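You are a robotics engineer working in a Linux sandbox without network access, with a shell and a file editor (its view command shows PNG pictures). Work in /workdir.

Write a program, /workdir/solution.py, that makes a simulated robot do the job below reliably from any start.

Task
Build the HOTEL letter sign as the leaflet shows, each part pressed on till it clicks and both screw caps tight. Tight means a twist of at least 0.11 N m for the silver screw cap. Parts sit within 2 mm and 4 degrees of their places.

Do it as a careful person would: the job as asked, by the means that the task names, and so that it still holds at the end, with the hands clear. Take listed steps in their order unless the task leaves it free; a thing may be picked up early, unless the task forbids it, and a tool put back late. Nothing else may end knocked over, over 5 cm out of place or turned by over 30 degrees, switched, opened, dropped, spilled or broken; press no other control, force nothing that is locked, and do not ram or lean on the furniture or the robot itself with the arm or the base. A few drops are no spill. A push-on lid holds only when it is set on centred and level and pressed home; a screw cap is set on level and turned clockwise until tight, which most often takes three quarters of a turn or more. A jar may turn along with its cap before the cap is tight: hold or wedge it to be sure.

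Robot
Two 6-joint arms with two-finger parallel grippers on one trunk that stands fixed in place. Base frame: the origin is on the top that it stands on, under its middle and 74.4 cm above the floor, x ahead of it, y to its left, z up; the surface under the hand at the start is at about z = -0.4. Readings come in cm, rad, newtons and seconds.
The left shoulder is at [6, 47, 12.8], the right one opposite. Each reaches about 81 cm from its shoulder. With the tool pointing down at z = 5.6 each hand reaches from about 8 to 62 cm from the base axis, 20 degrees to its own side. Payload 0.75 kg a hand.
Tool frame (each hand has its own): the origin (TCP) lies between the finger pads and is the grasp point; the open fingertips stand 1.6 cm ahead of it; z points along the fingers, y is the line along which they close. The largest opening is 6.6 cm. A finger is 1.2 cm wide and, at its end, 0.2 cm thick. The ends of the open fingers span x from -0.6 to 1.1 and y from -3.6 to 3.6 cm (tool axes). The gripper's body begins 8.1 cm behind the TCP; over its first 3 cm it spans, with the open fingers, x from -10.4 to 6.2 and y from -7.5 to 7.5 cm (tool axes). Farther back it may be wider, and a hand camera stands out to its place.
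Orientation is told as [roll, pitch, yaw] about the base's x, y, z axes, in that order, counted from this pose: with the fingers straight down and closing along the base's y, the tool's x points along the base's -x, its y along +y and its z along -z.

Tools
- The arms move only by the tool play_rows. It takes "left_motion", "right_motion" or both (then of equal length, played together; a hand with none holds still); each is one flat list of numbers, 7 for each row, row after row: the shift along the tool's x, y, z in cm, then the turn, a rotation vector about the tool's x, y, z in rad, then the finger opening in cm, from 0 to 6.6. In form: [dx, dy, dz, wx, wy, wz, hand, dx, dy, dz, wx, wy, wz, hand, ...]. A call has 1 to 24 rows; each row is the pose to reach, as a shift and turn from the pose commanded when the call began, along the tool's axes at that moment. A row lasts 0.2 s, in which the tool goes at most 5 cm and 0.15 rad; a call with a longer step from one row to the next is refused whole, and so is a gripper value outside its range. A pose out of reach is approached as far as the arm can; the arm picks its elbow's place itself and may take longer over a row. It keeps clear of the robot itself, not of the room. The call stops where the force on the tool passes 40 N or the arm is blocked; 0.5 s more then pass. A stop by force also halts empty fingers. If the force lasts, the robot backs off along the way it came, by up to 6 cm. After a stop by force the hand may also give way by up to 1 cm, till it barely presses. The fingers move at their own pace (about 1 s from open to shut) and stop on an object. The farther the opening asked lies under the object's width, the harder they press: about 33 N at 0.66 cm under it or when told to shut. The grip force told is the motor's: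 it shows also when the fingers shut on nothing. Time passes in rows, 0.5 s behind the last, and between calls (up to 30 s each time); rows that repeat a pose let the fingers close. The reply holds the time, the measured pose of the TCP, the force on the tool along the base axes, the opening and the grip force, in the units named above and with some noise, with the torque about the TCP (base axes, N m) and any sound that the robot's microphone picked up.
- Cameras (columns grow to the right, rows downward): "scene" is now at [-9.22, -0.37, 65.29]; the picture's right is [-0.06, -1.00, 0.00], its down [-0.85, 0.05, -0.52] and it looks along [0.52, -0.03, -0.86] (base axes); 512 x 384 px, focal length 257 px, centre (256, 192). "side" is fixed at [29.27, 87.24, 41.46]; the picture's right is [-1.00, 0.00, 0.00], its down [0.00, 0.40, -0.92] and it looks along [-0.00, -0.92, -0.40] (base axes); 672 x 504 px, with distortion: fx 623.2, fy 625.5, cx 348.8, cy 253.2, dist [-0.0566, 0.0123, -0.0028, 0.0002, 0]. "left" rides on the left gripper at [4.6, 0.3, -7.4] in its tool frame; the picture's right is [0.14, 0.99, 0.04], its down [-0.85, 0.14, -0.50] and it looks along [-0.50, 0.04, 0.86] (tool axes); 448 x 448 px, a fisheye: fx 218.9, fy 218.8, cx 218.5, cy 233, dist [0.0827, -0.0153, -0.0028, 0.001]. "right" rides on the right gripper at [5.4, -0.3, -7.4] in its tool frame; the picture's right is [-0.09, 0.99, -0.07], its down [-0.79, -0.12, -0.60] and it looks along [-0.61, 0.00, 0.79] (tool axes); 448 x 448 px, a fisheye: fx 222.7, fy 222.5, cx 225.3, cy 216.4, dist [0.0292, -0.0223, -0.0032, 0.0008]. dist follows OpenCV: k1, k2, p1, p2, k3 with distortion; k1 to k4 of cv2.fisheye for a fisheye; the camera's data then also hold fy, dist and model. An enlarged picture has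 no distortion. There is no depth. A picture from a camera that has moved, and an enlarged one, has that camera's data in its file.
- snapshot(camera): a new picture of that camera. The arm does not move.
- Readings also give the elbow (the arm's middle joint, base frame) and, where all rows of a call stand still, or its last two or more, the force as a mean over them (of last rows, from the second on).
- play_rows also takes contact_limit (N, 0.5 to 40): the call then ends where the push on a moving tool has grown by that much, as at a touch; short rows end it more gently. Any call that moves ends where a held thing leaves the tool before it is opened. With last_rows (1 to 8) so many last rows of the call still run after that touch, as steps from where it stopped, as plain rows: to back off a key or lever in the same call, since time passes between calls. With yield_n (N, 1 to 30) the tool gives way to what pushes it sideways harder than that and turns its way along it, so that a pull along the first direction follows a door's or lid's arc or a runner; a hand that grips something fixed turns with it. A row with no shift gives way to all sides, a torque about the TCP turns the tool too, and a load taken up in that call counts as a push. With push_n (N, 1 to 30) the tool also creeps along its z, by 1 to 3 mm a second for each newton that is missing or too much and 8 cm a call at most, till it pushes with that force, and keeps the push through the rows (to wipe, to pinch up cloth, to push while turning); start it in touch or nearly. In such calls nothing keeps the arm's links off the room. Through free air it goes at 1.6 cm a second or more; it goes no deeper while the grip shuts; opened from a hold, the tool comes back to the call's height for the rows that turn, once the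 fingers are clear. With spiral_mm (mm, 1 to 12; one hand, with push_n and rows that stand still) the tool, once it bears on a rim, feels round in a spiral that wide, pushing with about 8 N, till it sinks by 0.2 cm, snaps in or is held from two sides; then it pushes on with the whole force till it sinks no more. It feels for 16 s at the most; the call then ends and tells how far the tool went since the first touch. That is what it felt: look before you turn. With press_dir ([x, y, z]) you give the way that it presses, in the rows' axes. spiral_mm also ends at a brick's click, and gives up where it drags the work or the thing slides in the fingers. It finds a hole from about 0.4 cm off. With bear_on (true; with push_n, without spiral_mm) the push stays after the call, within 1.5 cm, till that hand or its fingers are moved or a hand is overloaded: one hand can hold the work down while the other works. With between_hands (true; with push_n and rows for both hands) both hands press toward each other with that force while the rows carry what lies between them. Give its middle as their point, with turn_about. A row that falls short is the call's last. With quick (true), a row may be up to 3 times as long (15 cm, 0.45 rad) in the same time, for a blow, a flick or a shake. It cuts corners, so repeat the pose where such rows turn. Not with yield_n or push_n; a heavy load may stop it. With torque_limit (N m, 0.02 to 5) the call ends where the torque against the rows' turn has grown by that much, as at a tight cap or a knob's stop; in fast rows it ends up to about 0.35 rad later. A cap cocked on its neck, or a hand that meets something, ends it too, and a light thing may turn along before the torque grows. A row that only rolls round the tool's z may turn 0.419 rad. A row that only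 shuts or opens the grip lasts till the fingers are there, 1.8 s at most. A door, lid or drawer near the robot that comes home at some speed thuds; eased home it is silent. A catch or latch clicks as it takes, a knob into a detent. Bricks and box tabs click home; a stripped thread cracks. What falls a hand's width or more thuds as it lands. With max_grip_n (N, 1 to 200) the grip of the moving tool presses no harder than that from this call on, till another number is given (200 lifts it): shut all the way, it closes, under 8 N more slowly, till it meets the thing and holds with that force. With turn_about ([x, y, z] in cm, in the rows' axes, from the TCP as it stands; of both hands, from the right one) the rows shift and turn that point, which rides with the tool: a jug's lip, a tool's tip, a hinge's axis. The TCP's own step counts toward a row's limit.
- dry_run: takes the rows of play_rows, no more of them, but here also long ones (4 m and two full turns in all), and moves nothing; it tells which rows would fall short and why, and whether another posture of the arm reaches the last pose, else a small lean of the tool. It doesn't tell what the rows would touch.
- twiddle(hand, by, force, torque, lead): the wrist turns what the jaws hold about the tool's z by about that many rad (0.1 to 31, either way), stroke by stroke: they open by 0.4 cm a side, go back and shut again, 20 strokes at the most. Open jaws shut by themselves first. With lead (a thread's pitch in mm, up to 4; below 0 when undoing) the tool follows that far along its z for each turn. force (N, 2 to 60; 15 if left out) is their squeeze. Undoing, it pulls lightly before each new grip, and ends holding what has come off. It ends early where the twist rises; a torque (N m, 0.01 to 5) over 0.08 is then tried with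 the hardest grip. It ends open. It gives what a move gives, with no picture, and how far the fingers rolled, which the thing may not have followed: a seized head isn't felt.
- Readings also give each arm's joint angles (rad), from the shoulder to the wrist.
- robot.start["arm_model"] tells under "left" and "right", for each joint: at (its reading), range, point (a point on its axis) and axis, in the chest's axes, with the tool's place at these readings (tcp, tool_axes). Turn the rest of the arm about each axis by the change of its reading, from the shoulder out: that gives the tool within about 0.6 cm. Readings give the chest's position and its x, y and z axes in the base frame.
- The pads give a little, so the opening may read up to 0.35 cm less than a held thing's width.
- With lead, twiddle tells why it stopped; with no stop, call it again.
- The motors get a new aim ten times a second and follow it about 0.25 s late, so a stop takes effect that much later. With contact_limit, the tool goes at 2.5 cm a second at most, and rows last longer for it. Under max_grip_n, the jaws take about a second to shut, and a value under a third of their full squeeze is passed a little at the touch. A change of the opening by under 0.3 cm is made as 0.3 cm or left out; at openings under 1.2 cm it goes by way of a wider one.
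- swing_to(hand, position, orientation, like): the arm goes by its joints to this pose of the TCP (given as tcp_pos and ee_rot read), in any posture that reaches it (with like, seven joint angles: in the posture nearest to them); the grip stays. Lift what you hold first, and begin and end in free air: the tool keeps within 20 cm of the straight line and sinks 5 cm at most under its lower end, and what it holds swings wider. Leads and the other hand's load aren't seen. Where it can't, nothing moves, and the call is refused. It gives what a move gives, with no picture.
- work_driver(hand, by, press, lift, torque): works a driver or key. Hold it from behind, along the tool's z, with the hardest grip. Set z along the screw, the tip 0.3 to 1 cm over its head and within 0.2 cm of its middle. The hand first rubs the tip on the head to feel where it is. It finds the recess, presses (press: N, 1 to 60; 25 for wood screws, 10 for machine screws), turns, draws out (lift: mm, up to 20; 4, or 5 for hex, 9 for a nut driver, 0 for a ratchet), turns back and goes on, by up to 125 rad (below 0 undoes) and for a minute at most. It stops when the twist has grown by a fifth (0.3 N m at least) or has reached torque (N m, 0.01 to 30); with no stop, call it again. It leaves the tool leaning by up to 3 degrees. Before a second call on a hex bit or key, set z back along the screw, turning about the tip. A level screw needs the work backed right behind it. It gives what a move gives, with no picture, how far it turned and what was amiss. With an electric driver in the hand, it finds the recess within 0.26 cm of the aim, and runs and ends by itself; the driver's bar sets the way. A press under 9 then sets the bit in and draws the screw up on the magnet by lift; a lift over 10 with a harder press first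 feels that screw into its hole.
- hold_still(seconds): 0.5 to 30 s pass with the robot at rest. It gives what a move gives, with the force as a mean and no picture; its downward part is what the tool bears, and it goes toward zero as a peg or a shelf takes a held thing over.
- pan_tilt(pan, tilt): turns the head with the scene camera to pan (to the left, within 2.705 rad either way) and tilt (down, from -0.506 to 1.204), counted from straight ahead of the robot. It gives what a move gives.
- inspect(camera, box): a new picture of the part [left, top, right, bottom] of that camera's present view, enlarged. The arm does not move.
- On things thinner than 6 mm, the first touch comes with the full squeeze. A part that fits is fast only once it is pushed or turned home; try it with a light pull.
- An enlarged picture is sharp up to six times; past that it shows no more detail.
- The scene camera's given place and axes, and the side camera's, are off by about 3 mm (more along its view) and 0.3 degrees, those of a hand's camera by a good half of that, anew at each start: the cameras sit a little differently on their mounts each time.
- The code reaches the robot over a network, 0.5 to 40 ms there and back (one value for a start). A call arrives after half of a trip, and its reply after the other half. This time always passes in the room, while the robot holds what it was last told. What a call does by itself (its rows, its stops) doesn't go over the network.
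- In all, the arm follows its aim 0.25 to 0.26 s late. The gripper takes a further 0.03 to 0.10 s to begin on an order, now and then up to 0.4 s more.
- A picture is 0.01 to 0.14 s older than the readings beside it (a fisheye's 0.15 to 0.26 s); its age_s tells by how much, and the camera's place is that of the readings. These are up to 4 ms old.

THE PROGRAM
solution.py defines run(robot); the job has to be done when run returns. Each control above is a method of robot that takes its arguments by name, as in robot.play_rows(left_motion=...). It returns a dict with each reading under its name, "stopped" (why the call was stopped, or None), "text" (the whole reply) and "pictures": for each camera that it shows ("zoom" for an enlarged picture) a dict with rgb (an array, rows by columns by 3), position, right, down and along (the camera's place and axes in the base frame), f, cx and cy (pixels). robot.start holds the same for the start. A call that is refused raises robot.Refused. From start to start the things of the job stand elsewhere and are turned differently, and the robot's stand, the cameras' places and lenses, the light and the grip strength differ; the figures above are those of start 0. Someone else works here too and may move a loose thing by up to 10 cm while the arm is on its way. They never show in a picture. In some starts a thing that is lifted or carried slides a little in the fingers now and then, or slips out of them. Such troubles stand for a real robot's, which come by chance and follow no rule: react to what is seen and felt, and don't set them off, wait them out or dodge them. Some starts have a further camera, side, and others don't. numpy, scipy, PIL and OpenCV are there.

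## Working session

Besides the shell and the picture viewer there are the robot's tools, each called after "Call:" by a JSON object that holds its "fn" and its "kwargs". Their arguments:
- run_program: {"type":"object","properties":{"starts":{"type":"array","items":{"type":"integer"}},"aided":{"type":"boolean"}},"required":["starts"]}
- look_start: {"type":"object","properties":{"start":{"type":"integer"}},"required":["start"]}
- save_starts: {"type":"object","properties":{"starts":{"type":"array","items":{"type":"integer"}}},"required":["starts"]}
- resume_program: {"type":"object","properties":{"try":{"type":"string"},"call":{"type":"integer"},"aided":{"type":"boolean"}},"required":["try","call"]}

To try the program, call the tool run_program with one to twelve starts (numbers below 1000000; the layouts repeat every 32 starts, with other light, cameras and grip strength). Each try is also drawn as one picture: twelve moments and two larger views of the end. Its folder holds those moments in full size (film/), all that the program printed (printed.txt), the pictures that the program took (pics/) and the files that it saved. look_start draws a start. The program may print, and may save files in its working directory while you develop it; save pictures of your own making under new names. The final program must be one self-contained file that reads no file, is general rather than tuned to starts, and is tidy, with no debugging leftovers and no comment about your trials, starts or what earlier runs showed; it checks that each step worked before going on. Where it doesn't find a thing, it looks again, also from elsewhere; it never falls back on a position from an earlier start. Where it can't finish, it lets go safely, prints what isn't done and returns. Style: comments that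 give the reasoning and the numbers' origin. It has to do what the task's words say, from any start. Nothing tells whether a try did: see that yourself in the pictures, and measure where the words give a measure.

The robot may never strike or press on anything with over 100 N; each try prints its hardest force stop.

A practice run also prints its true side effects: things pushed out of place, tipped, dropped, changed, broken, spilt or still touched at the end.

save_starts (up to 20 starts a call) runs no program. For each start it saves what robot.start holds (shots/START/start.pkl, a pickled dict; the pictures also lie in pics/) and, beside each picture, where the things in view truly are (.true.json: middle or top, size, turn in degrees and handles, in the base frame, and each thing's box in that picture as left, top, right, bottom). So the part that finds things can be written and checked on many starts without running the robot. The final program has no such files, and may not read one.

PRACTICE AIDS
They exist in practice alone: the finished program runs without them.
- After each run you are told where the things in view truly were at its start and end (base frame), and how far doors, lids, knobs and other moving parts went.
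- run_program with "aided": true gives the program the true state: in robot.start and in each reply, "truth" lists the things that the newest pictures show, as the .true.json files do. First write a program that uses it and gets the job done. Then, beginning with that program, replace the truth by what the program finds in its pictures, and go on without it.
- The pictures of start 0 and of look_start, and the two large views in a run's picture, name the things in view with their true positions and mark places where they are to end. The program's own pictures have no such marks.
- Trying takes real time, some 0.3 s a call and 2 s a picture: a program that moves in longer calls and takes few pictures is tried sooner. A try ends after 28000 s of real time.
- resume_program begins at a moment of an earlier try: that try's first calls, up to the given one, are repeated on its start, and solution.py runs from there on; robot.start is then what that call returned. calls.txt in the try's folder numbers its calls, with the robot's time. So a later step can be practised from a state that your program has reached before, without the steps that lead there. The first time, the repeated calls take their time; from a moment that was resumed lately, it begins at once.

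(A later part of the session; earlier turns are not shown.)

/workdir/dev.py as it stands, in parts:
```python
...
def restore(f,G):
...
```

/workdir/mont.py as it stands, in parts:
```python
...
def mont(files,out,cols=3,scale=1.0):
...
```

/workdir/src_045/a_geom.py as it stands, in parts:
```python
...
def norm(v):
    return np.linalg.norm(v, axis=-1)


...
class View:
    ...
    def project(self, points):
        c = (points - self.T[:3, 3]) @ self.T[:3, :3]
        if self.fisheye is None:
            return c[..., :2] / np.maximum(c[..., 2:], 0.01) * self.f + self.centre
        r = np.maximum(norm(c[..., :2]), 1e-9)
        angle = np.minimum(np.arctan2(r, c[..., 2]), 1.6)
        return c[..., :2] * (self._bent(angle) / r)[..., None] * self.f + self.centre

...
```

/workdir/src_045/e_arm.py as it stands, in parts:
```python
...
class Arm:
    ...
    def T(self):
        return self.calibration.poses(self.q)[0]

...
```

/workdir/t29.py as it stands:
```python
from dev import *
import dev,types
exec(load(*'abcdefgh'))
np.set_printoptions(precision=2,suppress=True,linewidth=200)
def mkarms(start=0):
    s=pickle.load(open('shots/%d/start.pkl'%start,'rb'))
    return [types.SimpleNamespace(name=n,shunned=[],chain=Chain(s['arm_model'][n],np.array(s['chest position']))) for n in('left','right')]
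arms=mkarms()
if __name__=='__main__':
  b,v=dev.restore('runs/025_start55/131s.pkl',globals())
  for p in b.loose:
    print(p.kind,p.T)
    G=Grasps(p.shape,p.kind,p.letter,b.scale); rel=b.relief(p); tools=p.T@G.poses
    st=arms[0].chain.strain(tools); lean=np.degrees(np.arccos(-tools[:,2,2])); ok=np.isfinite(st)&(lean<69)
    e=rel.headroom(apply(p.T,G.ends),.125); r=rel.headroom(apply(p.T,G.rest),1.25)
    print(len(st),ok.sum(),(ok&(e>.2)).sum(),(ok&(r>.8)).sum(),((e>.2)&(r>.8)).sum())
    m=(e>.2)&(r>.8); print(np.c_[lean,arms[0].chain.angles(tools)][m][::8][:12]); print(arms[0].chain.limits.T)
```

Call:
{"fn": "run_program", "kwargs": {"starts": [169,2012,2019,2047,2030,2027,2032,2062], "aided": true}}

```text
start 169: the program ran to its end; ended at 2129 s after 1223 calls; force stops 0; side effects: none; picture: runs/050_start169/film.png
truly, at the start (base frame, cm): grey light module middle [50.8, 19.1, 1.1], turned -6.0 degrees; grey light module middle [44.9, 19.5, 1.1], turned -85.0 degrees; grey light module middle [52.1, 12.6, 1.1], turned -99.0 degrees; grey light module middle [50.4, 4.5, 1.1], turned 137.0 degrees; grey light module middle [53.3, -3.9, 1.1], turned 177.0 degrees; white letter h block middle [42.9, 6.2, 1.8], turned 6.0 degrees; white letter o block middle [42.4, -1.9, 1.8], turned -85.0 degrees; white letter t block middle [47.4, 36.1, 1.7], turned -46.0 degrees; white letter e block middle [56.5, 32.7, 1.8], turned 104.0 degrees; white letter l block middle [44.5, 15.5, 1.8], turned 82.0 degrees; yellow letter h face middle [39.8, -25.8, 1.0], turned -91.0 degrees; yellow letter o face middle [43.3, -10.2, 1.0], turned -159.0 degrees; yellow letter t face middle [23.2, -33.3, 1.0], turned -145.0 degrees; yellow letter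 e face middle [41.9, -18.6, 1.0], turned 89.0 degrees; yellow letter l face middle [32.6, -36.1, 1.0], turned 165.0 degrees; red light bar middle [50.4, -18.5, 1.3], turned 66.0 degrees
truly, at the end (base frame, cm): grey light module middle [31.4, 15.3, 1.9], turned -93.0 degrees; grey light module middle [30.9, 7.9, 1.9], turned -93.0 degrees; grey light module middle [30.4, -1.3, 1.9], turned 87.0 degrees; grey light module middle [29.7, -14.3, 1.9], turned 86.0 degrees; grey light module middle [30.1, -6.9, 1.9], turned 87.0 degrees; white letter h block middle [31.3, 13.5, 2.9], turned 88.0 degrees; white letter o block middle [30.8, 6.1, 2.9], turned 88.0 degrees; white letter t block middle [30.4, -1.3, 2.9], turned -93.0 degrees; white letter e block middle [30.0, -8.6, 2.9], turned -93.0 degrees; white letter l block middle [29.6, -16.0, 2.9], turned -94.0 degrees; yellow letter h face middle [31.3, 13.5, 4.2], turned 88.0 degrees; yellow letter o face middle [29.1, 1.3, 4.5], turned 80.0 degrees; yellow letter t face middle [30.4, -1.3, 4.2], turned -93.0 degrees; yellow letter e face middle [30.0, -8.6, 4.2], turned -93.0 degrees; yellow letter l face middle [29.6, -16.0, 4.2], turned -94.0 degrees; red light bar middle [50.4, -18.5, 1.3], turned 66.0 degrees
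Not done: face 2, bar 1, cap 1, cap 2

start 2012: the program ran to its end; ended at 2099 s after 1257 calls; force stops 0; side effects: none; picture: runs/050_start2012/film.png
truly, at the start (base frame, cm): grey light module middle [46.9, 36.1, 1.1], turned -109.0 degrees; grey light module middle [47.3, 31.1, 1.3], turned -74.0 degrees; grey light module middle [49.2, 23.0, 1.1], turned -178.0 degrees; grey light module middle [51.2, 8.9, 1.1], turned 125.0 degrees; grey light module middle [49.6, 4.6, 1.1], turned 45.0 degrees; white letter h block middle [37.2, 39.3, 1.9], turned -132.0 degrees; white letter o block middle [43.1, 7.8, 1.9], turned -67.0 degrees; white letter t block middle [41.1, 17.0, 1.9], turned 26.0 degrees; white letter e block middle [45.5, 48.4, 1.5], turned -155.0 degrees; white letter l block middle [38.6, 30.2, 1.9], turned -80.0 degrees; yellow letter h face middle [42.8, -0.6, 1.0], turned -76.0 degrees; yellow letter o face middle [42.8, -11.7, 1.0], turned -84.0 degrees; yellow letter t face middle [50.1, -27.5, 1.0], turned -30.0 degrees; yellow letter e face middle [27.8, -25.2, 1.0], turned -96.0 degrees; yellow letter l face middle [43.8, -19.6, 1.0], turned 92.0 degrees; red light bar middle [53.4, -10.6, 1.4], turned 87.0 degrees
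truly, at the end (base frame, cm): grey light module middle [30.0, 4.9, 2.0], turned -83.0 degrees; grey light module middle [27.9, 21.9, 2.0], turned 97.0 degrees; grey light module middle [31.6, -8.5, 1.9], turned 97.0 degrees; grey light module middle [30.7, -0.9, 2.0], turned -83.0 degrees; grey light module middle [28.8, 14.3, 2.0], turned 97.0 degrees; white letter h block middle [28.1, 20.1, 3.1], turned 97.0 degrees; white letter o block middle [29.0, 12.5, 3.1], turned -82.0 degrees; white letter t block middle [30.0, 4.9, 3.1], turned -83.0 degrees; white letter e block middle [30.9, -2.7, 3.1], turned -83.0 degrees; white letter l block middle [31.8, -10.3, 3.1], turned -82.0 degrees; yellow letter h face middle [28.1, 20.1, 4.4], turned -83.0 degrees; yellow letter o face middle [29.0, 12.5, 4.4], turned 98.0 degrees; yellow letter t face middle [30.2, 4.8, 4.9], turned 96.0 degrees; yellow letter e face middle [30.9, -2.7, 4.4], turned -83.0 degrees; yellow letter l face middle [31.8, -10.3, 4.4], turned -82.0 degrees; red light bar middle [53.5, -10.6, 1.4], turned 87.0 degrees
Not done: face 3, bar 1, cap 1, cap 2

start 2019: the program ran to its end; ended at 2282 s after 1426 calls; force stops 0; side effects: none; picture: runs/050_start2019/film.png
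truly, at the start (base frame, cm): grey light module middle [51.7, 33.0, 0.8], turned -18.0 degrees; grey light module middle [50.9, 20.5, 0.8], turned 17.0 degrees; grey light module middle [50.6, 13.9, 0.8], turned 136.0 degrees; grey light module middle [48.6, 6.7, 0.8], turned 91.0 degrees; grey light module middle [49.7, 3.0, 0.8], turned -156.0 degrees; white letter h block middle [40.1, 27.5, 1.4], turned 98.0 degrees; white letter o block middle [40.2, 9.4, 1.4], turned -108.0 degrees; white letter t block middle [34.9, 36.6, 1.4], turned -64.0 degrees; white letter e block middle [42.5, 19.0, 1.4], turned -98.0 degrees; white letter l block middle [39.4, 1.4, 1.4], turned 84.0 degrees; yellow letter h face middle [36.1, -32.3, 0.6], turned 67.0 degrees; yellow letter o face middle [39.7, -6.0, 0.6], turned -110.0 degrees; yellow letter t face middle [38.4, -22.2, 0.6], turned 132.0 degrees; yellow letter e face middle [22.8, -36.0, 0.6], turned -51.0 degrees; yellow letter l face middle [40.0, -13.4, 0.6], turned -97.0 degrees; red light bar middle [47.6, -9.4, 0.7], turned -87.0 degrees
truly, at the end (base frame, cm): grey light module middle [28.3, 0.9, 1.5], turned -93.0 degrees; grey light module middle [28.8, 17.5, 1.5], turned -93.0 degrees; grey light module middle [28.6, 10.1, 1.5], turned -92.0 degrees; grey light module middle [28.1, -4.7, 1.5], turned 87.0 degrees; grey light module middle [27.9, -12.1, 1.5], turned -92.0 degrees; white letter h block middle [28.8, 15.7, 2.5], turned 87.0 degrees; white letter o block middle [28.5, 8.3, 2.5], turned 88.0 degrees; white letter t block middle [28.3, 0.9, 2.5], turned -93.0 degrees; white letter e block middle [28.0, -6.5, 2.5], turned -93.0 degrees; white letter l block middle [27.8, -13.8, 2.5],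 turned -92.0 degrees; yellow letter h face middle [28.8, 15.7, 3.8], turned -94.0 degrees; yellow letter o face middle [28.5, 8.3, 3.8], turned -93.0 degrees; yellow letter t face middle [28.3, 0.9, 3.8], turned -93.0 degrees; yellow letter e face middle [28.0, -6.5, 3.8], turned -94.0 degrees; yellow letter l face middle [27.8, -13.8, 3.8], turned -92.0 degrees; red light bar middle [22.4, 1.1, 1.6], turned 88.0 degrees
The sign is built.

start 2047: the program ran to its end; ended at 1735 s after 1081 calls; force stops 0; side effects: none; picture: runs/050_start2047/film.png
truly, at the start (base frame, cm): grey light module middle [52.8, 28.3, 0.5], turned -116.0 degrees; grey light module middle [45.7, 22.8, 1.4], turned 10.0 degrees; grey light module middle [44.4, 12.5, 1.4], turned 64.0 degrees; grey light module middle [45.8, 4.9, 1.4], turned 117.0 degrees; grey light module middle [48.0, -4.6, 1.4], turned 7.0 degrees; white letter h block middle [38.5, 7.4, 1.9], turned 91.0 degrees; white letter o block middle [36.0, 33.6, 1.9], turned -156.0 degrees; white letter t block middle [48.0, 35.2, 1.9], turned -132.0 degrees; white letter e block middle [38.6, 17.4, 1.9], turned 174.0 degrees; white letter l block middle [40.3, -0.6, 1.9], turned -73.0 degrees; yellow letter h face middle [38.8, -8.7, 1.1], turned -96.0 degrees; yellow letter o face middle [35.4, -36.8, 1.1], turned -92.0 degrees; yellow letter t face middle [40.0, -17.9, 1.1], turned -6.0 degrees; yellow letter e face middle [17.6, -31.3, 1.1], turned 97.0 degrees; yellow letter l face middle [39.3, -26.9, 1.1], turned 86.0 degrees; red light bar middle [47.9, -16.5, 1.2], turned -80.0 degrees
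truly, at the end (base frame, cm): grey light module middle [26.4, 15.6, 2.0], turned 92.0 degrees; grey light module middle [26.5, 8.2, 2.0], turned -89.0 degrees; grey light module middle [26.7, -0.9, 2.0], turned 91.0 degrees; grey light module middle [26.9, -14.0, 2.0], turned -88.0 degrees; grey light module middle [26.8, -6.6, 2.0], turned -88.0 degrees; white letter h block middle [26.4, 13.9, 3.1], turned 92.0 degrees; white letter o block middle [26.6, 6.5, 3.1], turned -88.0 degrees; white letter t block middle [26.7, -0.9, 3.1], turned -89.0 degrees; white letter e block middle [26.8, -8.3, 3.1], turned -88.0 degrees; white letter l block middle [27.0, -15.7, 3.1], turned -88.0 degrees; yellow letter h face middle [26.4, 13.9, 4.4], turned -88.0 degrees; yellow letter o face middle [26.6, 6.5, 4.4], turned 93.0 degrees; yellow letter t face middle [26.7, -0.9, 4.4], turned -88.0 degrees; yellow letter e face middle [26.8, -8.3, 4.4], turned -88.0 degrees; yellow letter l face middle [27.0, -15.7, 4.4], turned -87.0 degrees; red light bar middle [20.8, -1.0, 2.1], turned 91.0 degrees
The sign is built.

start 2030: the program ran to its end; ended at 1843 s after 1148 calls; force stops 0; side effects: none; picture: runs/050_start2030/film.png
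truly, at the start (base frame, cm): grey light module middle [48.2, 31.8, 1.1], turned 24.0 degrees; grey light module middle [46.9, 15.3, 1.1], turned 77.0 degrees; grey light module middle [50.6, 6.3, 1.1], turned 24.0 degrees; grey light module middle [48.4, 0.4, 1.1], turned -9.0 degrees; grey light module middle [50.5, -5.4, 1.1], turned -137.0 degrees; white letter h block middle [38.9, 4.4, 1.7], turned -87.0 degrees; white letter o block middle [39.2, -3.4, 1.7], turned -77.0 degrees; white letter t block middle [38.7, 13.1, 1.7], turned 107.0 degrees; white letter e block middle [37.0, 21.7, 1.7], turned 19.0 degrees; white letter l block middle [40.7, 29.8, 1.7], turned 68.0 degrees; yellow letter h face middle [44.6, -41.0, 0.9], turned 57.0 degrees; yellow letter o face middle [42.0, -29.4, 0.9], turned 127.0 degrees; yellow letter t face middle [43.8, -18.7, 0.9], turned 99.0 degrees; yellow letter e face middle [34.2, -44.6, 0.6], turned 153.0 degrees; yellow letter l face middle [40.5, -12.2, 0.9], turned -93.0 degrees; red light bar middle [51.1, -20.7, 1.2], turned 85.0 degrees
truly, at the end (base frame, cm): grey light module middle [27.0, 11.7, 1.8], turned 96.0 degrees; grey light module middle [27.8, 4.1, 1.8], turned -84.0 degrees; grey light module middle [28.8, -5.2, 1.8], turned 96.0 degrees; grey light module middle [29.4, -11.0, 1.8], turned 96.0 degrees; grey light module middle [30.3, -18.6, 1.8], turned 96.0 degrees; white letter h block middle [27.2, 9.9, 2.9], turned -83.0 degrees; white letter o block middle [28.0, 2.3, 2.9], turned -84.0 degrees; white letter t block middle [28.8, -5.2, 2.9], turned -83.0 degrees; white letter e block middle [29.6, -12.8, 2.9], turned -84.0 degrees; white letter l block middle [30.5, -20.4, 2.9], turned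 -83.0 degrees; yellow letter h face middle [27.2, 9.9, 4.2], turned -83.0 degrees; yellow letter o face middle [28.0, 2.3, 4.2], turned 96.0 degrees; yellow letter t face middle [28.8, -5.2, 4.2], turned -83.0 degrees; yellow letter e face middle [29.6, -12.8, 4.2], turned -84.0 degrees; yellow letter l face middle [30.5, -20.3, 4.2], turned -83.0 degrees; red light bar middle [22.8, -5.9, 1.9], turned -84.0 degrees
The sign is built.

start 2027: the program ran to its end; ended at 4100 s after 2463 calls; force stops 0; side effects: none; picture: runs/050_start2027/film.png
truly, at the start (base frame, cm): grey light module middle [39.6, 31.6, 0.1], turned 160.0 degrees; grey light module middle [50.1, 12.2, 1.1], turned 71.0 degrees; grey light module middle [50.5, 7.2, 1.1], turned -56.0 degrees; grey light module middle [51.5, -13.3, 0.9], turned -110.0 degrees; grey light module middle [49.9, -5.5, 1.1], turned 41.0 degrees; white letter h block middle [43.6, -0.5, 1.6], turned 76.0 degrees; white letter o block middle [42.3, -9.0, 1.6], turned 165.0 degrees; white letter t block middle [53.4, 30.1, 0.8], turned -63.0 degrees; white letter e block middle [43.7, 8.3, 1.6], turned 87.0 degrees; white letter l block middle [44.4, 17.5, 1.6], turned 20.0 degrees; yellow letter h face middle [42.1, -16.9, 0.8], turned 89.0 degrees; yellow letter o face middle [47.1, -41.4, 0.8], turned 26.0 degrees; yellow letter t face middle [24.8, -37.8, 0.8], turned 141.0 degrees; yellow letter e face middle [41.9, -24.9, 0.8], turned 76.0 degrees; yellow letter l face middle [33.0, -36.7, 0.8], turned 24.0 degrees; red light bar middle [51.4, -25.5, 1.2], turned 84.0 degrees
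truly, at the end (base frame, cm): grey light module middle [30.6, -8.9, 1.7], turned -91.0 degrees; grey light module middle [30.5, -14.5, 1.7], turned -92.0 degrees; grey light module middle [31.0, 7.4, 1.7], turned 88.0 degrees; grey light module middle [30.9, 0.1, 1.7], turned -92.0 degrees; grey light module middle [30.3, -21.8, 1.7], turned 88.0 degrees; white letter h block middle [31.0, 5.7, 2.8], turned -91.0 degrees; white letter o block middle [30.8, -1.6, 2.8], turned 89.0 degrees; white letter t block middle [30.6, -8.9, 2.8], turned -91.0 degrees; white letter e block middle [30.4, -16.2, 2.8], turned -92.0 degrees; white letter l block middle [30.3, -23.5, 2.8], turned -92.0 degrees; yellow letter h face middle [31.0, 5.7, 4.0], turned 88.0 degrees; yellow letter o face middle [30.8, -1.6, 4.0], turned 88.0 degrees; yellow letter t face middle [30.6, -8.9, 4.0], turned -92.0 degrees; yellow letter e face middle [30.4, -16.2, 4.0], turned -92.0 degrees; yellow letter l face middle [30.3, -23.5, 4.0], turned -92.0 degrees; red light bar middle [24.8, -8.8, 1.8], turned 89.0 degrees
Not done: cap 1

start 2032: the program ran to its end; ended at 3428 s after 2078 calls; force stops 1, the hardest at 40 N; side effects: none; picture: runs/050_start2032/film.png
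truly, at the start (base frame, cm): grey light module middle [48.9, 31.1, 1.4], turned -82.0 degrees; grey light module middle [48.5, 16.7, 1.5], turned -170.0 degrees; grey light module middle [46.3, 9.0, 1.4], turned -22.0 degrees; grey light module middle [44.8, 18.1, 1.4], turned -10.0 degrees; grey light module middle [51.5, 7.0, 1.4], turned -84.0 degrees; white letter h block middle [42.3, 25.5, 2.1], turned 171.0 degrees; white letter o block middle [41.6, 5.1, 2.1], turned 56.0 degrees; white letter t block middle [43.5, -1.9, 2.1], turned 105.0 degrees; white letter e block middle [38.9, 37.2, 1.2], turned -99.0 degrees; white letter l block middle [41.0, 13.0, 2.1], turned 71.0 degrees; yellow letter h face middle [49.8, -36.2, 1.3], turned -33.0 degrees; yellow letter o face middle [43.3, -9.8, 1.3], turned -49.0 degrees; yellow letter t face middle [44.5, -27.7, 1.3], turned -26.0 degrees; yellow letter e face middle [34.1, -43.6, 0.9], turned -107.0 degrees; yellow letter l face middle [42.4, -19.7, 1.3], turned -86.0 degrees; red light bar middle [51.4, -19.5, 1.6], turned 114.0 degrees
truly, at the end (base frame, cm): grey light module middle [31.4, -16.8, 2.2], turned 94.0 degrees; grey light module middle [30.5, -4.0, 2.2], turned 94.0 degrees; grey light module middle [29.3, 12.3, 2.2], turned 94.0 degrees; grey light module middle [30.9, -9.5, 2.2], turned -85.0 degrees; grey light module middle [29.9, 5.0, 2.2], turned -86.0 degrees; white letter h block middle [29.5, 10.6, 3.2], turned 95.0 degrees; white letter o block middle [30.0, 3.3, 3.2], turned -86.0 degrees; white letter t block middle [30.5, -4.0, 3.2], turned -85.0 degrees; white letter e block middle [31.0, -11.3, 3.2], turned -85.0 degrees; white letter l block middle [31.6, -18.6,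 3.2], turned -86.0 degrees; yellow letter h face middle [29.5, 10.6, 4.5], turned 95.0 degrees; yellow letter o face middle [30.0, 3.3, 4.5], turned 95.0 degrees; yellow letter t face middle [30.5, -4.0, 4.5], turned -85.0 degrees; yellow letter e face middle [31.0, -11.3, 4.5], turned -84.0 degrees; yellow letter l face middle [31.6, -18.6, 4.5], turned -85.0 degrees; red light bar middle [24.7, -4.4, 2.3], turned 94.0 degrees
Not done: cap 1

start 2062: the program ran to its end; ended at 3387 s after 1946 calls; force stops 1, the hardest at 42 N; side effects: none; picture: runs/050_start2062/film.png
truly, at the start (base frame, cm): grey light module middle [48.2, 31.8, 1.1], turned 24.0 degrees; grey light module middle [46.9, 15.3, 1.1], turned 77.0 degrees; grey light module middle [50.6, 6.3, 1.1], turned 24.0 degrees; grey light module middle [48.4, 0.4, 1.1], turned -9.0 degrees; grey light module middle [50.5, -5.4, 1.1], turned -137.0 degrees; white letter h block middle [38.9, 4.4, 1.7], turned -87.0 degrees; white letter o block middle [39.2, -3.4, 1.7], turned -77.0 degrees; white letter t block middle [38.7, 13.1, 1.7], turned 107.0 degrees; white letter e block middle [37.0, 21.7, 1.7], turned 19.0 degrees; white letter l block middle [40.7, 29.8, 1.7], turned 68.0 degrees; yellow letter h face middle [44.6, -41.0, 0.9], turned 57.0 degrees; yellow letter o face middle [42.0, -29.4, 0.9], turned 127.0 degrees; yellow letter t face middle [43.8, -18.7, 0.9], turned 99.0 degrees; yellow letter e face middle [34.2, -44.6, 0.6], turned 153.0 degrees; yellow letter l face middle [40.5, -12.2, 0.9], turned -93.0 degrees; red light bar middle [51.1, -20.7, 1.2], turned 85.0 degrees
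truly, at the end (base frame, cm): grey light module middle [27.0, 11.8, 1.8], turned 97.0 degrees; grey light module middle [28.9, -5.1, 1.8], turned -84.0 degrees; grey light module middle [30.4, -18.4, 1.8], turned 96.0 degrees; grey light module middle [27.9, 4.3, 1.8], turned -83.0 degrees; grey light module middle [29.6, -10.9, 1.8], turned 97.0 degrees; white letter h block middle [27.2, 10.0, 2.9], turned -84.0 degrees; white letter o block middle [28.1, 2.5, 2.9], turned -83.0 degrees; white letter t block middle [28.9, -5.1, 2.9], turned -83.0 degrees; white letter e block middle [29.8, -12.6, 2.9], turned -83.0 degrees; white letter l block middle [30.6, -20.2, 2.9], turned -83.0 degrees; yellow letter h face middle [27.2, 10.0, 4.2], turned -84.0 degrees; yellow letter o face middle [28.1, 2.5, 4.2], turned -83.0 degrees; yellow letter t face middle [28.9, -5.1, 4.2], turned -83.0 degrees; yellow letter e face middle [29.8, -12.6, 4.2], turned -83.0 degrees; yellow letter l face middle [30.6, -20.2, 4.2], turned -83.0 degrees; red light bar middle [22.9, -5.8, 1.9], turned 96.0 degrees
Not done: cap 2
```

```bash
cd /workdir && for d in runs/050_*; do echo "== $d"; grep -E "DROP|TRUTH|MISHAP|END" $d/log.txt | grep -v "MISHAP dropped" | sed -e 's/yellow letter //;s/white letter //;s/grey light //;s/array//;s/; the commanded.*//' | awk '{k=$0; sub(/^ *[0-9]+ /,"",k); if(k==p){n++} else {if(n) print "      x" n+1; n=0; print}; p=k}' | cut -c1-130; done
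```

```text
== runs/050_start169
 230 DROP module  [36.48  4.07  6.24]
 237 TRUTH module [38.2  3.3  1.2] [1.1, 3.8, 1.4] found (([0.51, 0.46, 0.64]), 90)
 323 DROP module  [35.28  4.83  5.48]
 331 TRUTH module [35.2  3.8  2.4] [1.1, 3.8, 1.4] found (([0.02, 0.16, 0.07]), 13)
 331 TRUTH module [38.2  3.3  1.2] [1.1, 3.8, 1.4] found (([-0.06,  0.13,  0.18]), 90)
 708 DROP block H [29.75 15.76  6.17]
 714 TRUTH h block [28.4 16.4  3.5] [5.3, 7.6, 2.6] found (([ 0.02,  0.22, -0.32]), 8)
 777 MISHAP stopped in row 6 (left hand): the held thing left the tool
 832 MISHAP a fitted part has come loose
 897 DROP block O [33.97  1.39  8.16]
 905 TRUTH o block [33.5  2.   4.3] [5.3, 7.6, 2.6] found (([ 0.07, -0.01, -0.23]), 36)
1017 DROP block L [ 34.75 -11.12   6.68]
1027 TRUTH l block [ 34.8 -10.8   2.9] [5.3, 7.6, 2.6] found (([ 0.08,  0.12, -0.25]), 0)
1116 MISHAP the part isn't where it was
1186 DROP face T [36.61 -7.73  7.28]
1193 TRUTH t face [36.3 -8.3  2.9] [5.3, 7.6, 0.9] found (([ 0.01,  0.13, -0.05]), 31)
1486 DROP face O [29.17  0.56  7.2 ]
1494 TRUTH o face [29.1  1.3  4.5] [5.3, 7.6, 0.9] found None
1540 MISHAP there is no way to grasp the face
      x2
1687 MISHAP a part is nowhere to be seen
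1765 MISHAP there is no way to grasp the face
      x5
2128 END Not done: face 2, bar 1, cap 1, cap 2
== runs/050_start2012
 187 DROP module  [28.66 11.98  4.4 ]
 193 TRUTH module [28.3 12.9  2.3] [1.2, 3.9, 1.4] found (([-0.32, -0.06, -0.2 ]), 90)
 293 DROP module  [33.33 -0.97  5.58]
 301 TRUTH module [36.6  6.6  1.1] [1.2, 3.9, 1.4] found (([-0.45, -0.14, -0.07]), 89)
 301 TRUTH module [16.   8.3  0.3] [1.2, 3.9, 1.4] found (([-0.41, -0.07, -0.1 ]), 89)
 614 DROP block H [24.12 19.44  6.  ]
 620 TRUTH h block [24.3 19.1  3.6] [5.5, 7.8, 2.6] found (([-0.55, -0.24,  0.16]), 7)
 838 MISHAP the part isn't where it was
 915 DROP face E [29.05 -7.69  8.15]
 922 TRUTH e face [29.5 -7.9  4.4] [5.5, 7.8, 1.0] found (([-0.44, -0.09, -0.19]), 0)
 991 DROP face L [ 26.84 -12.17   7.28]
1001 TRUTH l face [ 23.5 -12.8   1.9] [5.5, 7.8, 1.0] found (([-0.43, -0.06, -0.27]), 21)
1079 DROP face T [33.54  1.56  7.65]
1087 TRUTH t face [35.1  3.8  3.6] [5.5, 7.8, 1.0] found (([-0.78, -0.29, -3.18]), 5)
1268 MISHAP there is no way to grasp the face
1403 MISHAP the part has to come out again
1510 MISHAP the part isn't in its seat
1517 MISHAP the part has to come out again
1602 MISHAP the part doesn't go in
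1707 MISHAP the part isn't in its seat
      x2
1728 MISHAP the part has to come out again
1808 MISHAP the part doesn't go in
      x2
2011 MISHAP the part isn't in its seat
      x2
2033 MISHAP the part has to come out again
2098 END Not done: face 3, bar 1, cap 1, cap 2
== runs/050_start2019
 136 MISHAP the fingers didn't get the part
 213 MISHAP the part has to come out again
 241 DROP module  [26.46 11.72  5.31]
 249 TRUTH module [25.9 12.4  1.9] [1.1, 3.8, 1.4] found (([-0.44, -0.42,  2.75]), 145)
 333 DROP module  [25.72 18.91  5.27]
 339 TRUTH module [25.9 12.4  1.9] [1.1, 3.8, 1.4] found (([ 0.43, -0.15,  0.25]), 0)
 339 TRUTH module [25.5 19.3  1.9] [1.1, 3.8, 1.4] found (([-0.34, -0.8 ,  2.77]), 97)
 350 MISHAP the part isn't where it was
 500 MISHAP stopped in row 5 (right hand): the held thing left the tool
 674 MISHAP stopped in row 7 (left hand): the held thing left the tool
 808 DROP block L [ 24.25 -20.32   5.98]
 814 TRUTH l block [ 26.6 -22.1   2.3] [5.3, 7.6, 2.6] found (([0.31, 0.17, 0.06]), 14)
 981 DROP face E [31.92 -4.39  7.73]
 988 TRUTH e face [32.8 -5.   3.2] [5.3, 7.6, 0.9] found (([ 1.61,  4.52, -2.58]), 55)
1032 DROP face L [26.28 -7.03  7.46]
1039 TRUTH l face [26.1 -7.   3.9] [5.3, 7.6, 0.9] found (([0.24, 0.03, 0.49]), 8)
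1216 DROP face O [29.02  5.62  8.  ]
1223 TRUTH o face [28.5  6.2  4.5] [5.3, 7.6, 0.9] found (([ 0.3 , -0.13,  0.33]), 15)
1426 DROP bar  [27.5   2.71  7.34]
1434 TRUTH red light bar [27.2  2.6  4.9] [17.1, 1.1, 1.6] found (([ 0.34, -0.01,  0.19]), 89)
1729 DROP cap  [29.37 25.36  4.21]
1754 DROP cap  [30.2  14.65  8.41]
1944 MISHAP there is no way to grasp the cap
      x2
2017 MISHAP the part isn't where it was
2281 END The sign is built.
== runs/050_start2027
  95 DROP module  [28.09  4.86  4.61]
 102 TRUTH module [28.4  5.6  2.1] [1.1, 3.7, 1.3] found (([-1.09, -0.12,  2.02]), 75)
 164 MISHAP the part isn't where it was
 490 DROP module  [25.68 -8.34  5.54]
 497 TRUTH module [26.1 -9.2  2.1] [1.1, 3.7, 1.3] found (([-0.21,  0.09, -0.05]), 89)
 729 DROP block O [35.   -3.95  6.67]
 736 TRUTH o block [35.9 -4.4  2.7] [5.2, 7.5, 2.5] found (([-0.53,  0.06, -0.02]), 16)
 896 DROP block L [ 36.46 -20.18   5.69]
 902 TRUTH l block [ 36.9 -19.8   2.7] [5.2, 7.5, 2.5] found (([-0.26,  0.12, -0.19]), 1)
1018 DROP block E [ 31.79 -18.98   7.88]
1023 TRUTH e block [ 34.1 -18.7   2.8] [5.2, 7.5, 2.5] found (([-0.33,  0.15, -0.11]), 0)
1214 DROP face T [33.6  -9.06  7.63]
1224 TRUTH t face [35.2 -7.3  3.4] [5.2, 7.5, 0.9] found None
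1308 DROP face L [ 31.87 -27.35   7.07]
1314 TRUTH l face [ 32.3 -27.5   2. ] [5.2, 7.5, 0.9] found (([-1.22,  1.  ,  1.87]), 3)
1428 DROP face H [28.59  9.16  7.46]
1434 TRUTH h face [28.7  9.8  3.4] [5.2, 7.5, 0.9] found (([-0.34, -0.05,  0.06]), 37)
1673 DROP bar  [20.08 -9.87  4.86]
1680 TRUTH red light bar [15.2 -8.1  0.1] [16.9, 1.1, 1.6] found (([-0.31,  0.03,  0.14]), 89)
1699 MISHAP stopped in row 5 (right hand): the held thing left the tool
1723 MISHAP stopped in row 7 (right hand): the held thing left the tool
1804 MISHAP stopped in row 5 (right hand): the held thing left the tool
1970 MISHAP stopped in row 11 (left hand): the held thing left the tool
2133 DROP cap  [30.77 16.53  4.31]
2158 DROP cap  [22.4   9.84  5.32]
2459 MISHAP the part doesn't go in
      x22
4099 END Not done: cap 1
== runs/050_start2030
 429 DROP block H [23.42 12.38  5.56]
 435 TRUTH h block [22.7 13.4  3.8] [5.5, 7.8, 2.6] found (([-0.14, -0.32,  0.11]), 0)
 520 DROP block O [24.54 -4.81  5.53]
 527 TRUTH o block [24.  -4.4  3.3] [5.5, 7.8, 2.6] found (([-0.13, -0.18,  0.07]), 8)
 689 DROP block E [ 35.58 -19.25   6.46]
 696 TRUTH e block [ 36.1 -19.    3.3] [5.5, 7.8, 2.6] found (([-0.03, -0.17, -0.27]), 7)
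 792 DROP block L [ 26.66 -15.25   7.97]
 798 TRUTH l block [ 26.9 -16.    4.2] [5.5, 7.8, 2.6] found (([-0.06,  0.06, -0.04]), 36)
 913 DROP face T [ 27.1  -11.98   7.01]
 923 TRUTH t face [ 27.8 -12.2   4.2] [5.5, 7.8, 1.0] found (([ 0.01, -0.16, -0.08]), 0)
 945 DROP face L [ 33.55 -14.34   8.22]
 951 TRUTH l face [ 34.9 -14.6   2.9] [5.5, 7.8, 1.0] found (([-0.08, -0.15,  0.08]), 35)
1038 DROP face E [36.57 -5.96  7.67]
1045 TRUTH e face [36.2 -5.8  3. ] [5.5, 7.8, 1.0] found (([ 0.53, -0.28, -0.72]), 35)
1201 DROP face H [24.54  9.62  7.69]
1207 TRUTH h face [24.5  9.8  4.5] [5.5, 7.8, 1.0] found (([ 0.05, -0.31, -0.03]), 5)
1283 DROP bar  [25.08 -2.08  8.67]
1291 TRUTH red light bar [16.2 -0.9  1.4] [17.6, 1.2, 1.7] found (([ 0.13, -0.16,  0.08]), 91)
1400 DROP cap  [24.11 20.05  5.48]
1424 DROP cap  [17.03 18.78  4.89]
1619 MISHAP the part isn't where it was
1842 END The sign is built.
== runs/050_start2032
  89 DROP module  [26.28 10.09  4.61]
  96 TRUTH module [23.9 15.4  2.5] [1.1, 3.8, 1.4] found (([-0.47,  0.34, -0.43]), 89)
 443 DROP module  [26.01 -3.27  5.56]
 450 TRUTH module [23.9 15.4  2.5] [1.1, 3.8, 1.4] found (([-0.5 ,  0.4 , -0.41]), 89)
 450 TRUTH module [26.  -8.   2.5] [1.1, 3.8, 1.4] found (([-0.43,  0.24, -0.43]), 90)
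 623 DROP block O [34.07  1.28  6.22]
 630 TRUTH o block [35.2  1.2  3.2] [5.3, 7.5, 2.5] found (([-0.67,  0.26, -0.38]), 17)
 654 DROP block H [34.35  5.46  9.48]
 661 TRUTH h block [35.3  6.3  4. ] [5.3, 7.5, 2.5] found (([-0.53,  0.23, -0.44]), 29)
 880 DROP block L [ 32.71 -21.2    6.21]
 888 TRUTH l block [ 32.9 -20.8   3.2] [5.3, 7.5, 2.5] found (([-0.31,  0.12, -0.61]), 0)
1071 DROP face E [ 33.8  -11.24   7.67]
1078 TRUTH e face [ 36.  -11.3   3.7] [5.3, 7.5, 0.9] found (([-1.25,  0.44,  0.83]), 34)
1186 DROP face L [ 32.97 -22.3    7.1 ]
1192 TRUTH l face [ 33.5 -22.4   2.4] [5.3, 7.5, 0.9] found (([-0.32,  0.14, -0.41]), 0)
1289 DROP face H [26.84 14.42  7.48]
1296 TRUTH h face [27.3 14.8  3.8] [5.3, 7.5, 0.9] found (([-0.4 ,  0.37, -0.48]), 25)
1369 DROP bar  [19.78 -5.32  4.9 ]
1377 TRUTH red light bar [15.1 -4.5  0.5] [16.9, 1.1, 1.6] found (([-0.52,  0.17, -0.26]), 89)
1478 MISHAP stopped in row 4 (left hand): the force on the tool passed its limit at 40 N (the readings are from after the stop)
1653 DROP cap  [28.52 21.22  4.33]
1678 DROP cap  [20.17 14.53  5.36]
1972 MISHAP the part doesn't go in
      x20
3428 END Not done: cap 1
== runs/050_start2047
 179 DROP module  [23.95  9.78  6.17]
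 185 TRUTH module [24.9 10.   2.5] [1.1, 3.8, 1.4] found (([ 0.5 , -0.35, -0.43]), 90)
 262 DROP module  [ 23.8  -12.84   4.47]
 268 TRUTH module [24.9 10.   2.5] [1.1, 3.8, 1.4] found (([ 0.41, -0.3 , -0.35]), 0)
 268 TRUTH module [ 23.6 -11.9   2.4] [1.1, 3.8, 1.4] found (([ 0.37, -0.37, -0.32]), 89)
 555 DROP block H [22.54 10.36  6.38]
 561 TRUTH h block [21.8 10.7  3.5] [5.3, 7.6, 2.6] found (([ 0.43, -0.31, -0.6 ]), 9)
 673 DROP block L [ 23.35 -22.8    5.99]
 678 TRUTH l block [ 22.9 -21.6   3.1] [5.3, 7.6, 2.6] found (([ 0.36, -0.46, -0.67]), 0)
 787 DROP block E [31.68 -9.18  7.99]
 796 TRUTH e block [30.8 -9.2  3.5] [5.3, 7.6, 2.6] found (([ 0.24, -0.36, -0.45]), 10)
 914 DROP face E [30.62 -6.76  7.75]
 921 TRUTH e face [31.5 -6.1  3.4] [5.3, 7.6, 0.9] found (([-0.96, -0.22,  1.78]), 39)
 996 DROP face L [25.46 -9.47  7.49]
1006 TRUTH l face [25.4 -9.1  5.3] [5.3, 7.6, 0.9] found (([-0.44, -0.29,  1.16]), 2)
1144 DROP face H [26.93 10.94  8.02]
1150 TRUTH h face [26.6 11.3  5. ] [5.3, 7.6, 0.9] found (([ 0.52, -0.29, -0.56]), 8)
1255 DROP bar  [25.86  0.18  7.37]
1263 TRUTH red light bar [25.6  0.5  5.7] [17.1, 1.1, 1.6] found (([ 0.43, -0.29, -0.36]), 0)
1535 DROP cap  [ 27.36 -18.32   7.25]
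1559 DROP cap  [ 28.21 -28.81   4.37]
1734 END The sign is built.
== runs/050_start2062
 142 DROP module  [32.83 -0.38  6.74]
 240 DROP module  [ 34.08 -22.13   4.58]
 246 TRUTH module [ 34.4 -21.8   2.2] [1.2, 3.9, 1.4] found (([-1.41,  0.12,  1.35]), 94)
 486 MISHAP the part isn't where it was
      x2
 682 MISHAP there is no way to grasp the module
 771 MISHAP the part isn't where it was
 985 DROP block O [25.93  3.86  6.21]
 993 TRUTH o block [24.9  5.1  3.5] [5.5, 7.8, 2.6] found (([-0.49, -0.46, -0.09]), 9)
1186 DROP block E [34.18 -8.24  8.48]
1193 TRUTH e block [34.6 -8.5  3.6] [5.5, 7.8, 2.6] found None
1377 DROP face O [33.59 -4.72  7.33]
1384 TRUTH o face [34.1 -4.9  3.2] [5.5, 7.8, 1.0] found (([-0.57, -0.37,  0.08]), 38)
1655 DROP face H [24.96  3.61  7.26]
1663 TRUTH h face [25.3  3.9  5.2] [5.5, 7.8, 1.0] found (([-0.35, -0.47, -0.1 ]), 0)
1734 DROP bar  [20.14 -6.68  5.78]
1742 TRUTH red light bar [14.2 -7.5  0.1] [17.6, 1.2, 1.7] found (([-0.44, -0.27,  0.12]), 90)
1791 DROP bar  [ 17.39 -12.78   5.51]
1801 TRUTH red light bar [ 15.3 -11.9   0.1] [17.6, 1.2, 1.7] found (([-0.35, -0.26,  0.12]), 89)
1899 MISHAP stopped in row 4 (left hand): the force on the tool passed its limit at 42 N (the readings are from after the stop)
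2309 DROP cap  [ 23.06 -30.03   6.12]
2331 DROP cap  [ 22.27 -30.6    4.39]
2415 MISHAP the part doesn't go in
      x14
3386 END Not done: cap 2
```

```bash
cd /workdir && ./seg 050_start2032 1640 2060 | grep -v "   lower\|push\|TWIST\|STANDS" | cut -c1-170 | head -50; echo; ./seg 050_start2062 2300 2420 | grep -v "push\|TWIST\|STANDS" | cut -c1-170
```

```text
1641 #172 look .93/357 [-0 -.03 -.05] part .86 [-.07 -.02 -0 0 0 -0] 
1650 #173 look .93/189 [.02 -.15 .06] took True .84 w 1.94 miss [-.09 .06 .07]
1653 DROP cap [28.52 21.22 4.33]
1653 MISHAP dropped
1659 #174 SURVEY missing [] scale .943 [28.65 -3.7 1.5]
1659 MOVE cap left [28.34 21.78 1.13] -> [22.74 16.42 2.21] seat lean 0 0 w 2.01 cost .1 wall 1995
1665 #175 look .90/653 [0 .08 -0] part .88 [-.09 .07 -0 -0 0 -0] 
1674 #176 look .90/377 [.01 -.04 -0] took True .84 w 1.90 miss [-.02 .07 .03]
1678 DROP cap [20.17 14.53 5.36]
1678 MISHAP dropped
1684 #177 SURVEY missing [] scale .943 [28.65 -3.7 1.51]
1684 MOVE cap right [13.65 5.12 .33] -> [25.91 -24.49 2.21] seat lean 0 0 w 2.01 cost .2 wall 2028
1694 #178 look .93/736 [.09 .03 .1] part .79 [.01 -.02 0 0 -0 0] 
1707 #179 look .88/390 [.06 .03 .06] took True .73 w 1.97 miss [-.09 -.03 .02]
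1710 #180 look .93/310 [-.04 -.01 .06] hold .92 [.03 -.02 -.01 -.01 .03 0] w 1.97
1715 #181 look .93/355 [-.02 .01 -.06] hold .99 [0 -0 -.01 -0 .01 -0] w 1.97
1723 lower [.14 -.07 1.03 -0 -0 0] [.09 -.09 .8 -.01 .01 0] [-3.7 -2.9 16]
1732 #182 look .92/368 [-.03 -.01 -.04] hold .99 [.01 0 -.01 .01 .06 -0] w 1.97
1741 lower [.09 -.09 1.04 0 -0 -0] [-.04 -.21 .75 -.01 .01 -0] [-3.6 -3.9 14.1]
1906 MOVE cap left [20.04 13.62 1.13] -> [22.74 16.43 2.21] seat lean 0 0 w 2.01 cost .2 wall 2324
1913 #188 look .94/633 [0 .08 -.01] part .69 [-.05 -.01 -.14 .22 .45 .04] 
1913 #188 look .94/633 [0 .08 -.01] took False .59/0.69 w 6.60 miss [-.42 .22 5.52]
1913 MOVE cap left [19.99 13.61 .99] -> [40.59 9.77 1.17] stage lean 9 30 w 2.01 cost 3.7 wall 2332
1916 #189 look .94/685 [-.05 .08 -.07] part .72 [0 .02 .12 -.21 -.45 0] 
1916 #189 look .94/685 [-.05 .08 -.07] took False .72 w 6.60 miss [.45 -.83 4.55]
1916 MOVE cap left [19.99 13.63 1.11] -> [22.74 16.43 2.21] seat lean 0 0 w 2.01 cost .7 wall 2335
1918 #190 look .94/501 [.02 -.05 -.07] part .61 [-.05 .07 -0 0 -0 -0] 
1925 #191 look .91/462 [.04 .02 .01] took True .62 w 1.90 miss [-.04 .05 -.03]
1928 #192 look .96/306 [-.08 .09 -.04] hold .56/0.85 [-.39 .02 .09 -0 .31 0] w 1.90
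1931 #193 look .93/295 [.01 -.01 -.09] hold .86 [-0 .01 0 0 -.01 -0] w 1.90
1938 lower [-.03 .03 .9 -0 0 .01] [-.18 .05 .39 .01 .02 0] [-4.5 6.8 10.5]
1945 #194 look .95/311 [-.08 -.06 -.03] hold .54/0.54 [.06 -.01 0 -0 .03 0] w 1.90
1952 lower [.08 0 .88 0 -0 0] [-.09 .16 .32 .01 .01 -0] [-2.7 6.2 9.5]
1959 #195 look .94/293 [-.09 .01 -.04] hold .44/0.53 [.09 0 0 -0 .03 0] w 1.90
1968 lower [-0 .07 .99 0 0 0] [-.28 .32 .05 .02 .03 0] [-2.6 5.5 4]
1972 MISHAP the part doesn't go in
1982 lower [3.05 -14.08 -1.79 0 .01 -1.2] [2.88 -14.15 -2.22 -0 .02 -1.21] [-.8 3.4 5.9]
1989 #196 SURVEY missing [] scale .943 [28.71 -3.74 1.51]
1989 MOVE cap left [16.32 5.29 .31] -> [22.89 16.41 2.21] seat lean 0 0 w 2.01 cost .1 wall 2438
1997 #197 look .90/975 [.08 .07 .01] part .86 [.01 .03 -0 0 -0 0] 
2008 #198 look .91/719 [.1 .05 -.01] took True .91 w 1.87 miss [.02 .05 .03]
2010 #199 look .95/327 [-0 -.04 .09] hold .98 [-.01 0 .01 .02 .01 -0] w 1.87
2013 #200 look .95/316 [.14 .02 -.11] hold .96 [-0 0 0 0 0 -0] w 1.87
2018 lower [.02 .02 .92 -0 -0 0] [.03 .07 .87 0 .01 0] [-2.7 4.2 14.8]
2026 #201 look .95/321 [-0 .08 -.06] hold .96 [-.05 -0 -0 -.01 0 0] w 1.84
2030 lower [.04 -0 .9 -0 .01 0] [.11 .02 .78 0 0 0] [0 2.1 13.7]
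2038 #202 look .95/318 [-.02 .04 -.01] hold 1.00 [-.02 .01 -.01 -0 -0 0] w 1.84
2046 lower [.25 .09 1.03 -0 -.01 0] [.06 .07 .75 .01 .01 0] [-2.4 4.2 15.4]
2051 MISHAP the part doesn't go in
2060 lower [-7.63 -1.32 -1.64 -0 0 -1.17] [-7.72 -1.18 -2.06 0 .02 -1.17] [-.2 .7 3.1]

2304 #213 look .90/525 [.01 .07 .06] took True .68 w 2.02 miss [.03 .03 .09]
2309 DROP cap [23.06 -30.03 6.12]
2309 MISHAP dropped
2314 #214 SURVEY missing [] scale .968 [26.93 -5.69 1.51]
2314 MOVE cap right [23.55 -32.73 1.1] -> [24.77 -27.09 2.24] seat lean 0 0 w 2.06 cost .1 wall 3135
2319 #215 look .98/299 [0 -.04 -.05] part .95 [-0 .03 .02 -0 -0 -0] 
2327 #216 look .98/182 [.03 .06 -.04] took True .82 w 1.94 miss [.02 -.05 -.04]
2331 DROP cap [22.27 -30.6 4.39]
2331 MISHAP dropped
2337 #217 SURVEY missing [] scale .968 [26.93 -5.69 1.52]
2337 MOVE cap right [22.18 -31.24 1.1] -> [24.77 -27.09 2.24] seat lean 0 0 w 2.06 cost .2 wall 3166
2349 #218 look .94/221 [-.01 -.09 .11] part .91 [-.15 .18 .25 .33 -.04 -.08] 
2349 #218 look .94/221 [-.01 -.09 .11] took False .61/0.91 w 6.60 miss [.38 .3 4.92]
2349 MOVE cap right [22.03 -31.07 1.35] -> [24.77 -27.09 2.24] seat lean 19 0 w 2.06 cost .6 wall 3170
2355 #219 look .92/506 [-.02 -.05 .03] part .71 [.17 .03 -.24 -.33 .06 0] 
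2355 #219 look .92/506 [-.02 -.05 .03] took False .71 w 6.60 miss [-.4 -1.86 4.42]
2355 MOVE cap right [22.2 -31.04 1.11] -> [24.77 -27.09 2.24] seat lean 0 0 w 2.06 cost .2 wall 3175
2359 #220 look .91/205 [-.09 -.06 .01] part .83 [-.16 -.06 .19 .29 -.04 .02] 
2359 #220 look .91/205 [-.09 -.06 .01] took False .59/0.83 w 6.60 miss [.02 .21 4.35]
2359 MOVE cap right [22.04 -31.1 1.3] -> [24.77 -27.09 2.24] seat lean 17 0 w 2.06 cost .5 wall 3179
2364 #221 look .94/626 [.03 -0 -.03] part .92 [.05 .04 .02 -.01 -.04 -.03] 
2371 #222 look .94/484 [.01 .11 .07] took True .85 w 2.02 miss [-.04 -.08 -.05]
2373 #223 look .94/428 [-.03 .04 -.08] hold .92 [.01 -.01 -.01 0 .01 -0] w 2.02
2376 #224 look .93/370 [-.03 .02 -0] hold .95 [-.01 0 -0 0 -0 -0] w 1.99
2385 lower [.03 .1 1.02 -0 -0 0] [-.07 .1 .75 -.01 .01 0] [-2.8 -2.4 16.5]
2392 #225 look .94/356 [-.01 -0 -0] hold .92 [-.02 -0 -.01 -.01 .01 0] w 1.94
2397 lower [.04 .05 .95 0 -0 0] [-.1 -.05 .65 -.01 .01 0] [-3.9 -3.4 14.6]
2404 #226 look .94/346 [-.02 -.01 -.02] hold .93 [.01 0 -.01 -.01 -0 0] w 1.92
2411 lower [.01 0 .92 -0 -0 0] [-.05 .08 .66 -.01 .01 -0] [-2.7 -3.3 14.8]
2415 MISHAP the part doesn't go in
```

```bash
cd /workdir && cat > t66.py <<'E'
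from t29 import *
import t29,sys
ims=[]
def crop(f,label):
    b,v=dev.restore(f,vars(t29))
    P=[p for p in b.loose if p.kind=='cap']
    if not P: return
    p=min(P,key=lambda p:norm((p.T-v.T)[:3,3]))
    u=v.project(p.T[:3,3]); r=int(2*v.f[0]/norm((p.T-v.T)[:3,3]))
    im=cv2.resize(cv2.getRectSubPix(v.rgb,(2*r,2*r),tuple(map(float,u))),(180,180),interpolation=cv2.INTER_CUBIC).clip(0,255).astype('u1')
    cv2.putText(im,label,(2,12),0,.4,(255,0,0),1); ims.append(im)
for r,ns in (('2032','172 174s 175 177s 178 188 189 190 196s 197'),('2062','214s 215 217s 218 219 221')):
    for n in ns.split(): crop('runs/050_start%s/%s.pkl'%(r,n),r+' '+n)
for r in ('2032','2062','2027'):
    for f in sorted(glob.glob('runs/050_start%s/*.pkl'%r))[-14:-8]: crop(f,r+' '+f.split('/')[-1][:-4])
mont(ims,'v/a.png',7,1)
E
python3 t66.py
```

```text
(no output)
```

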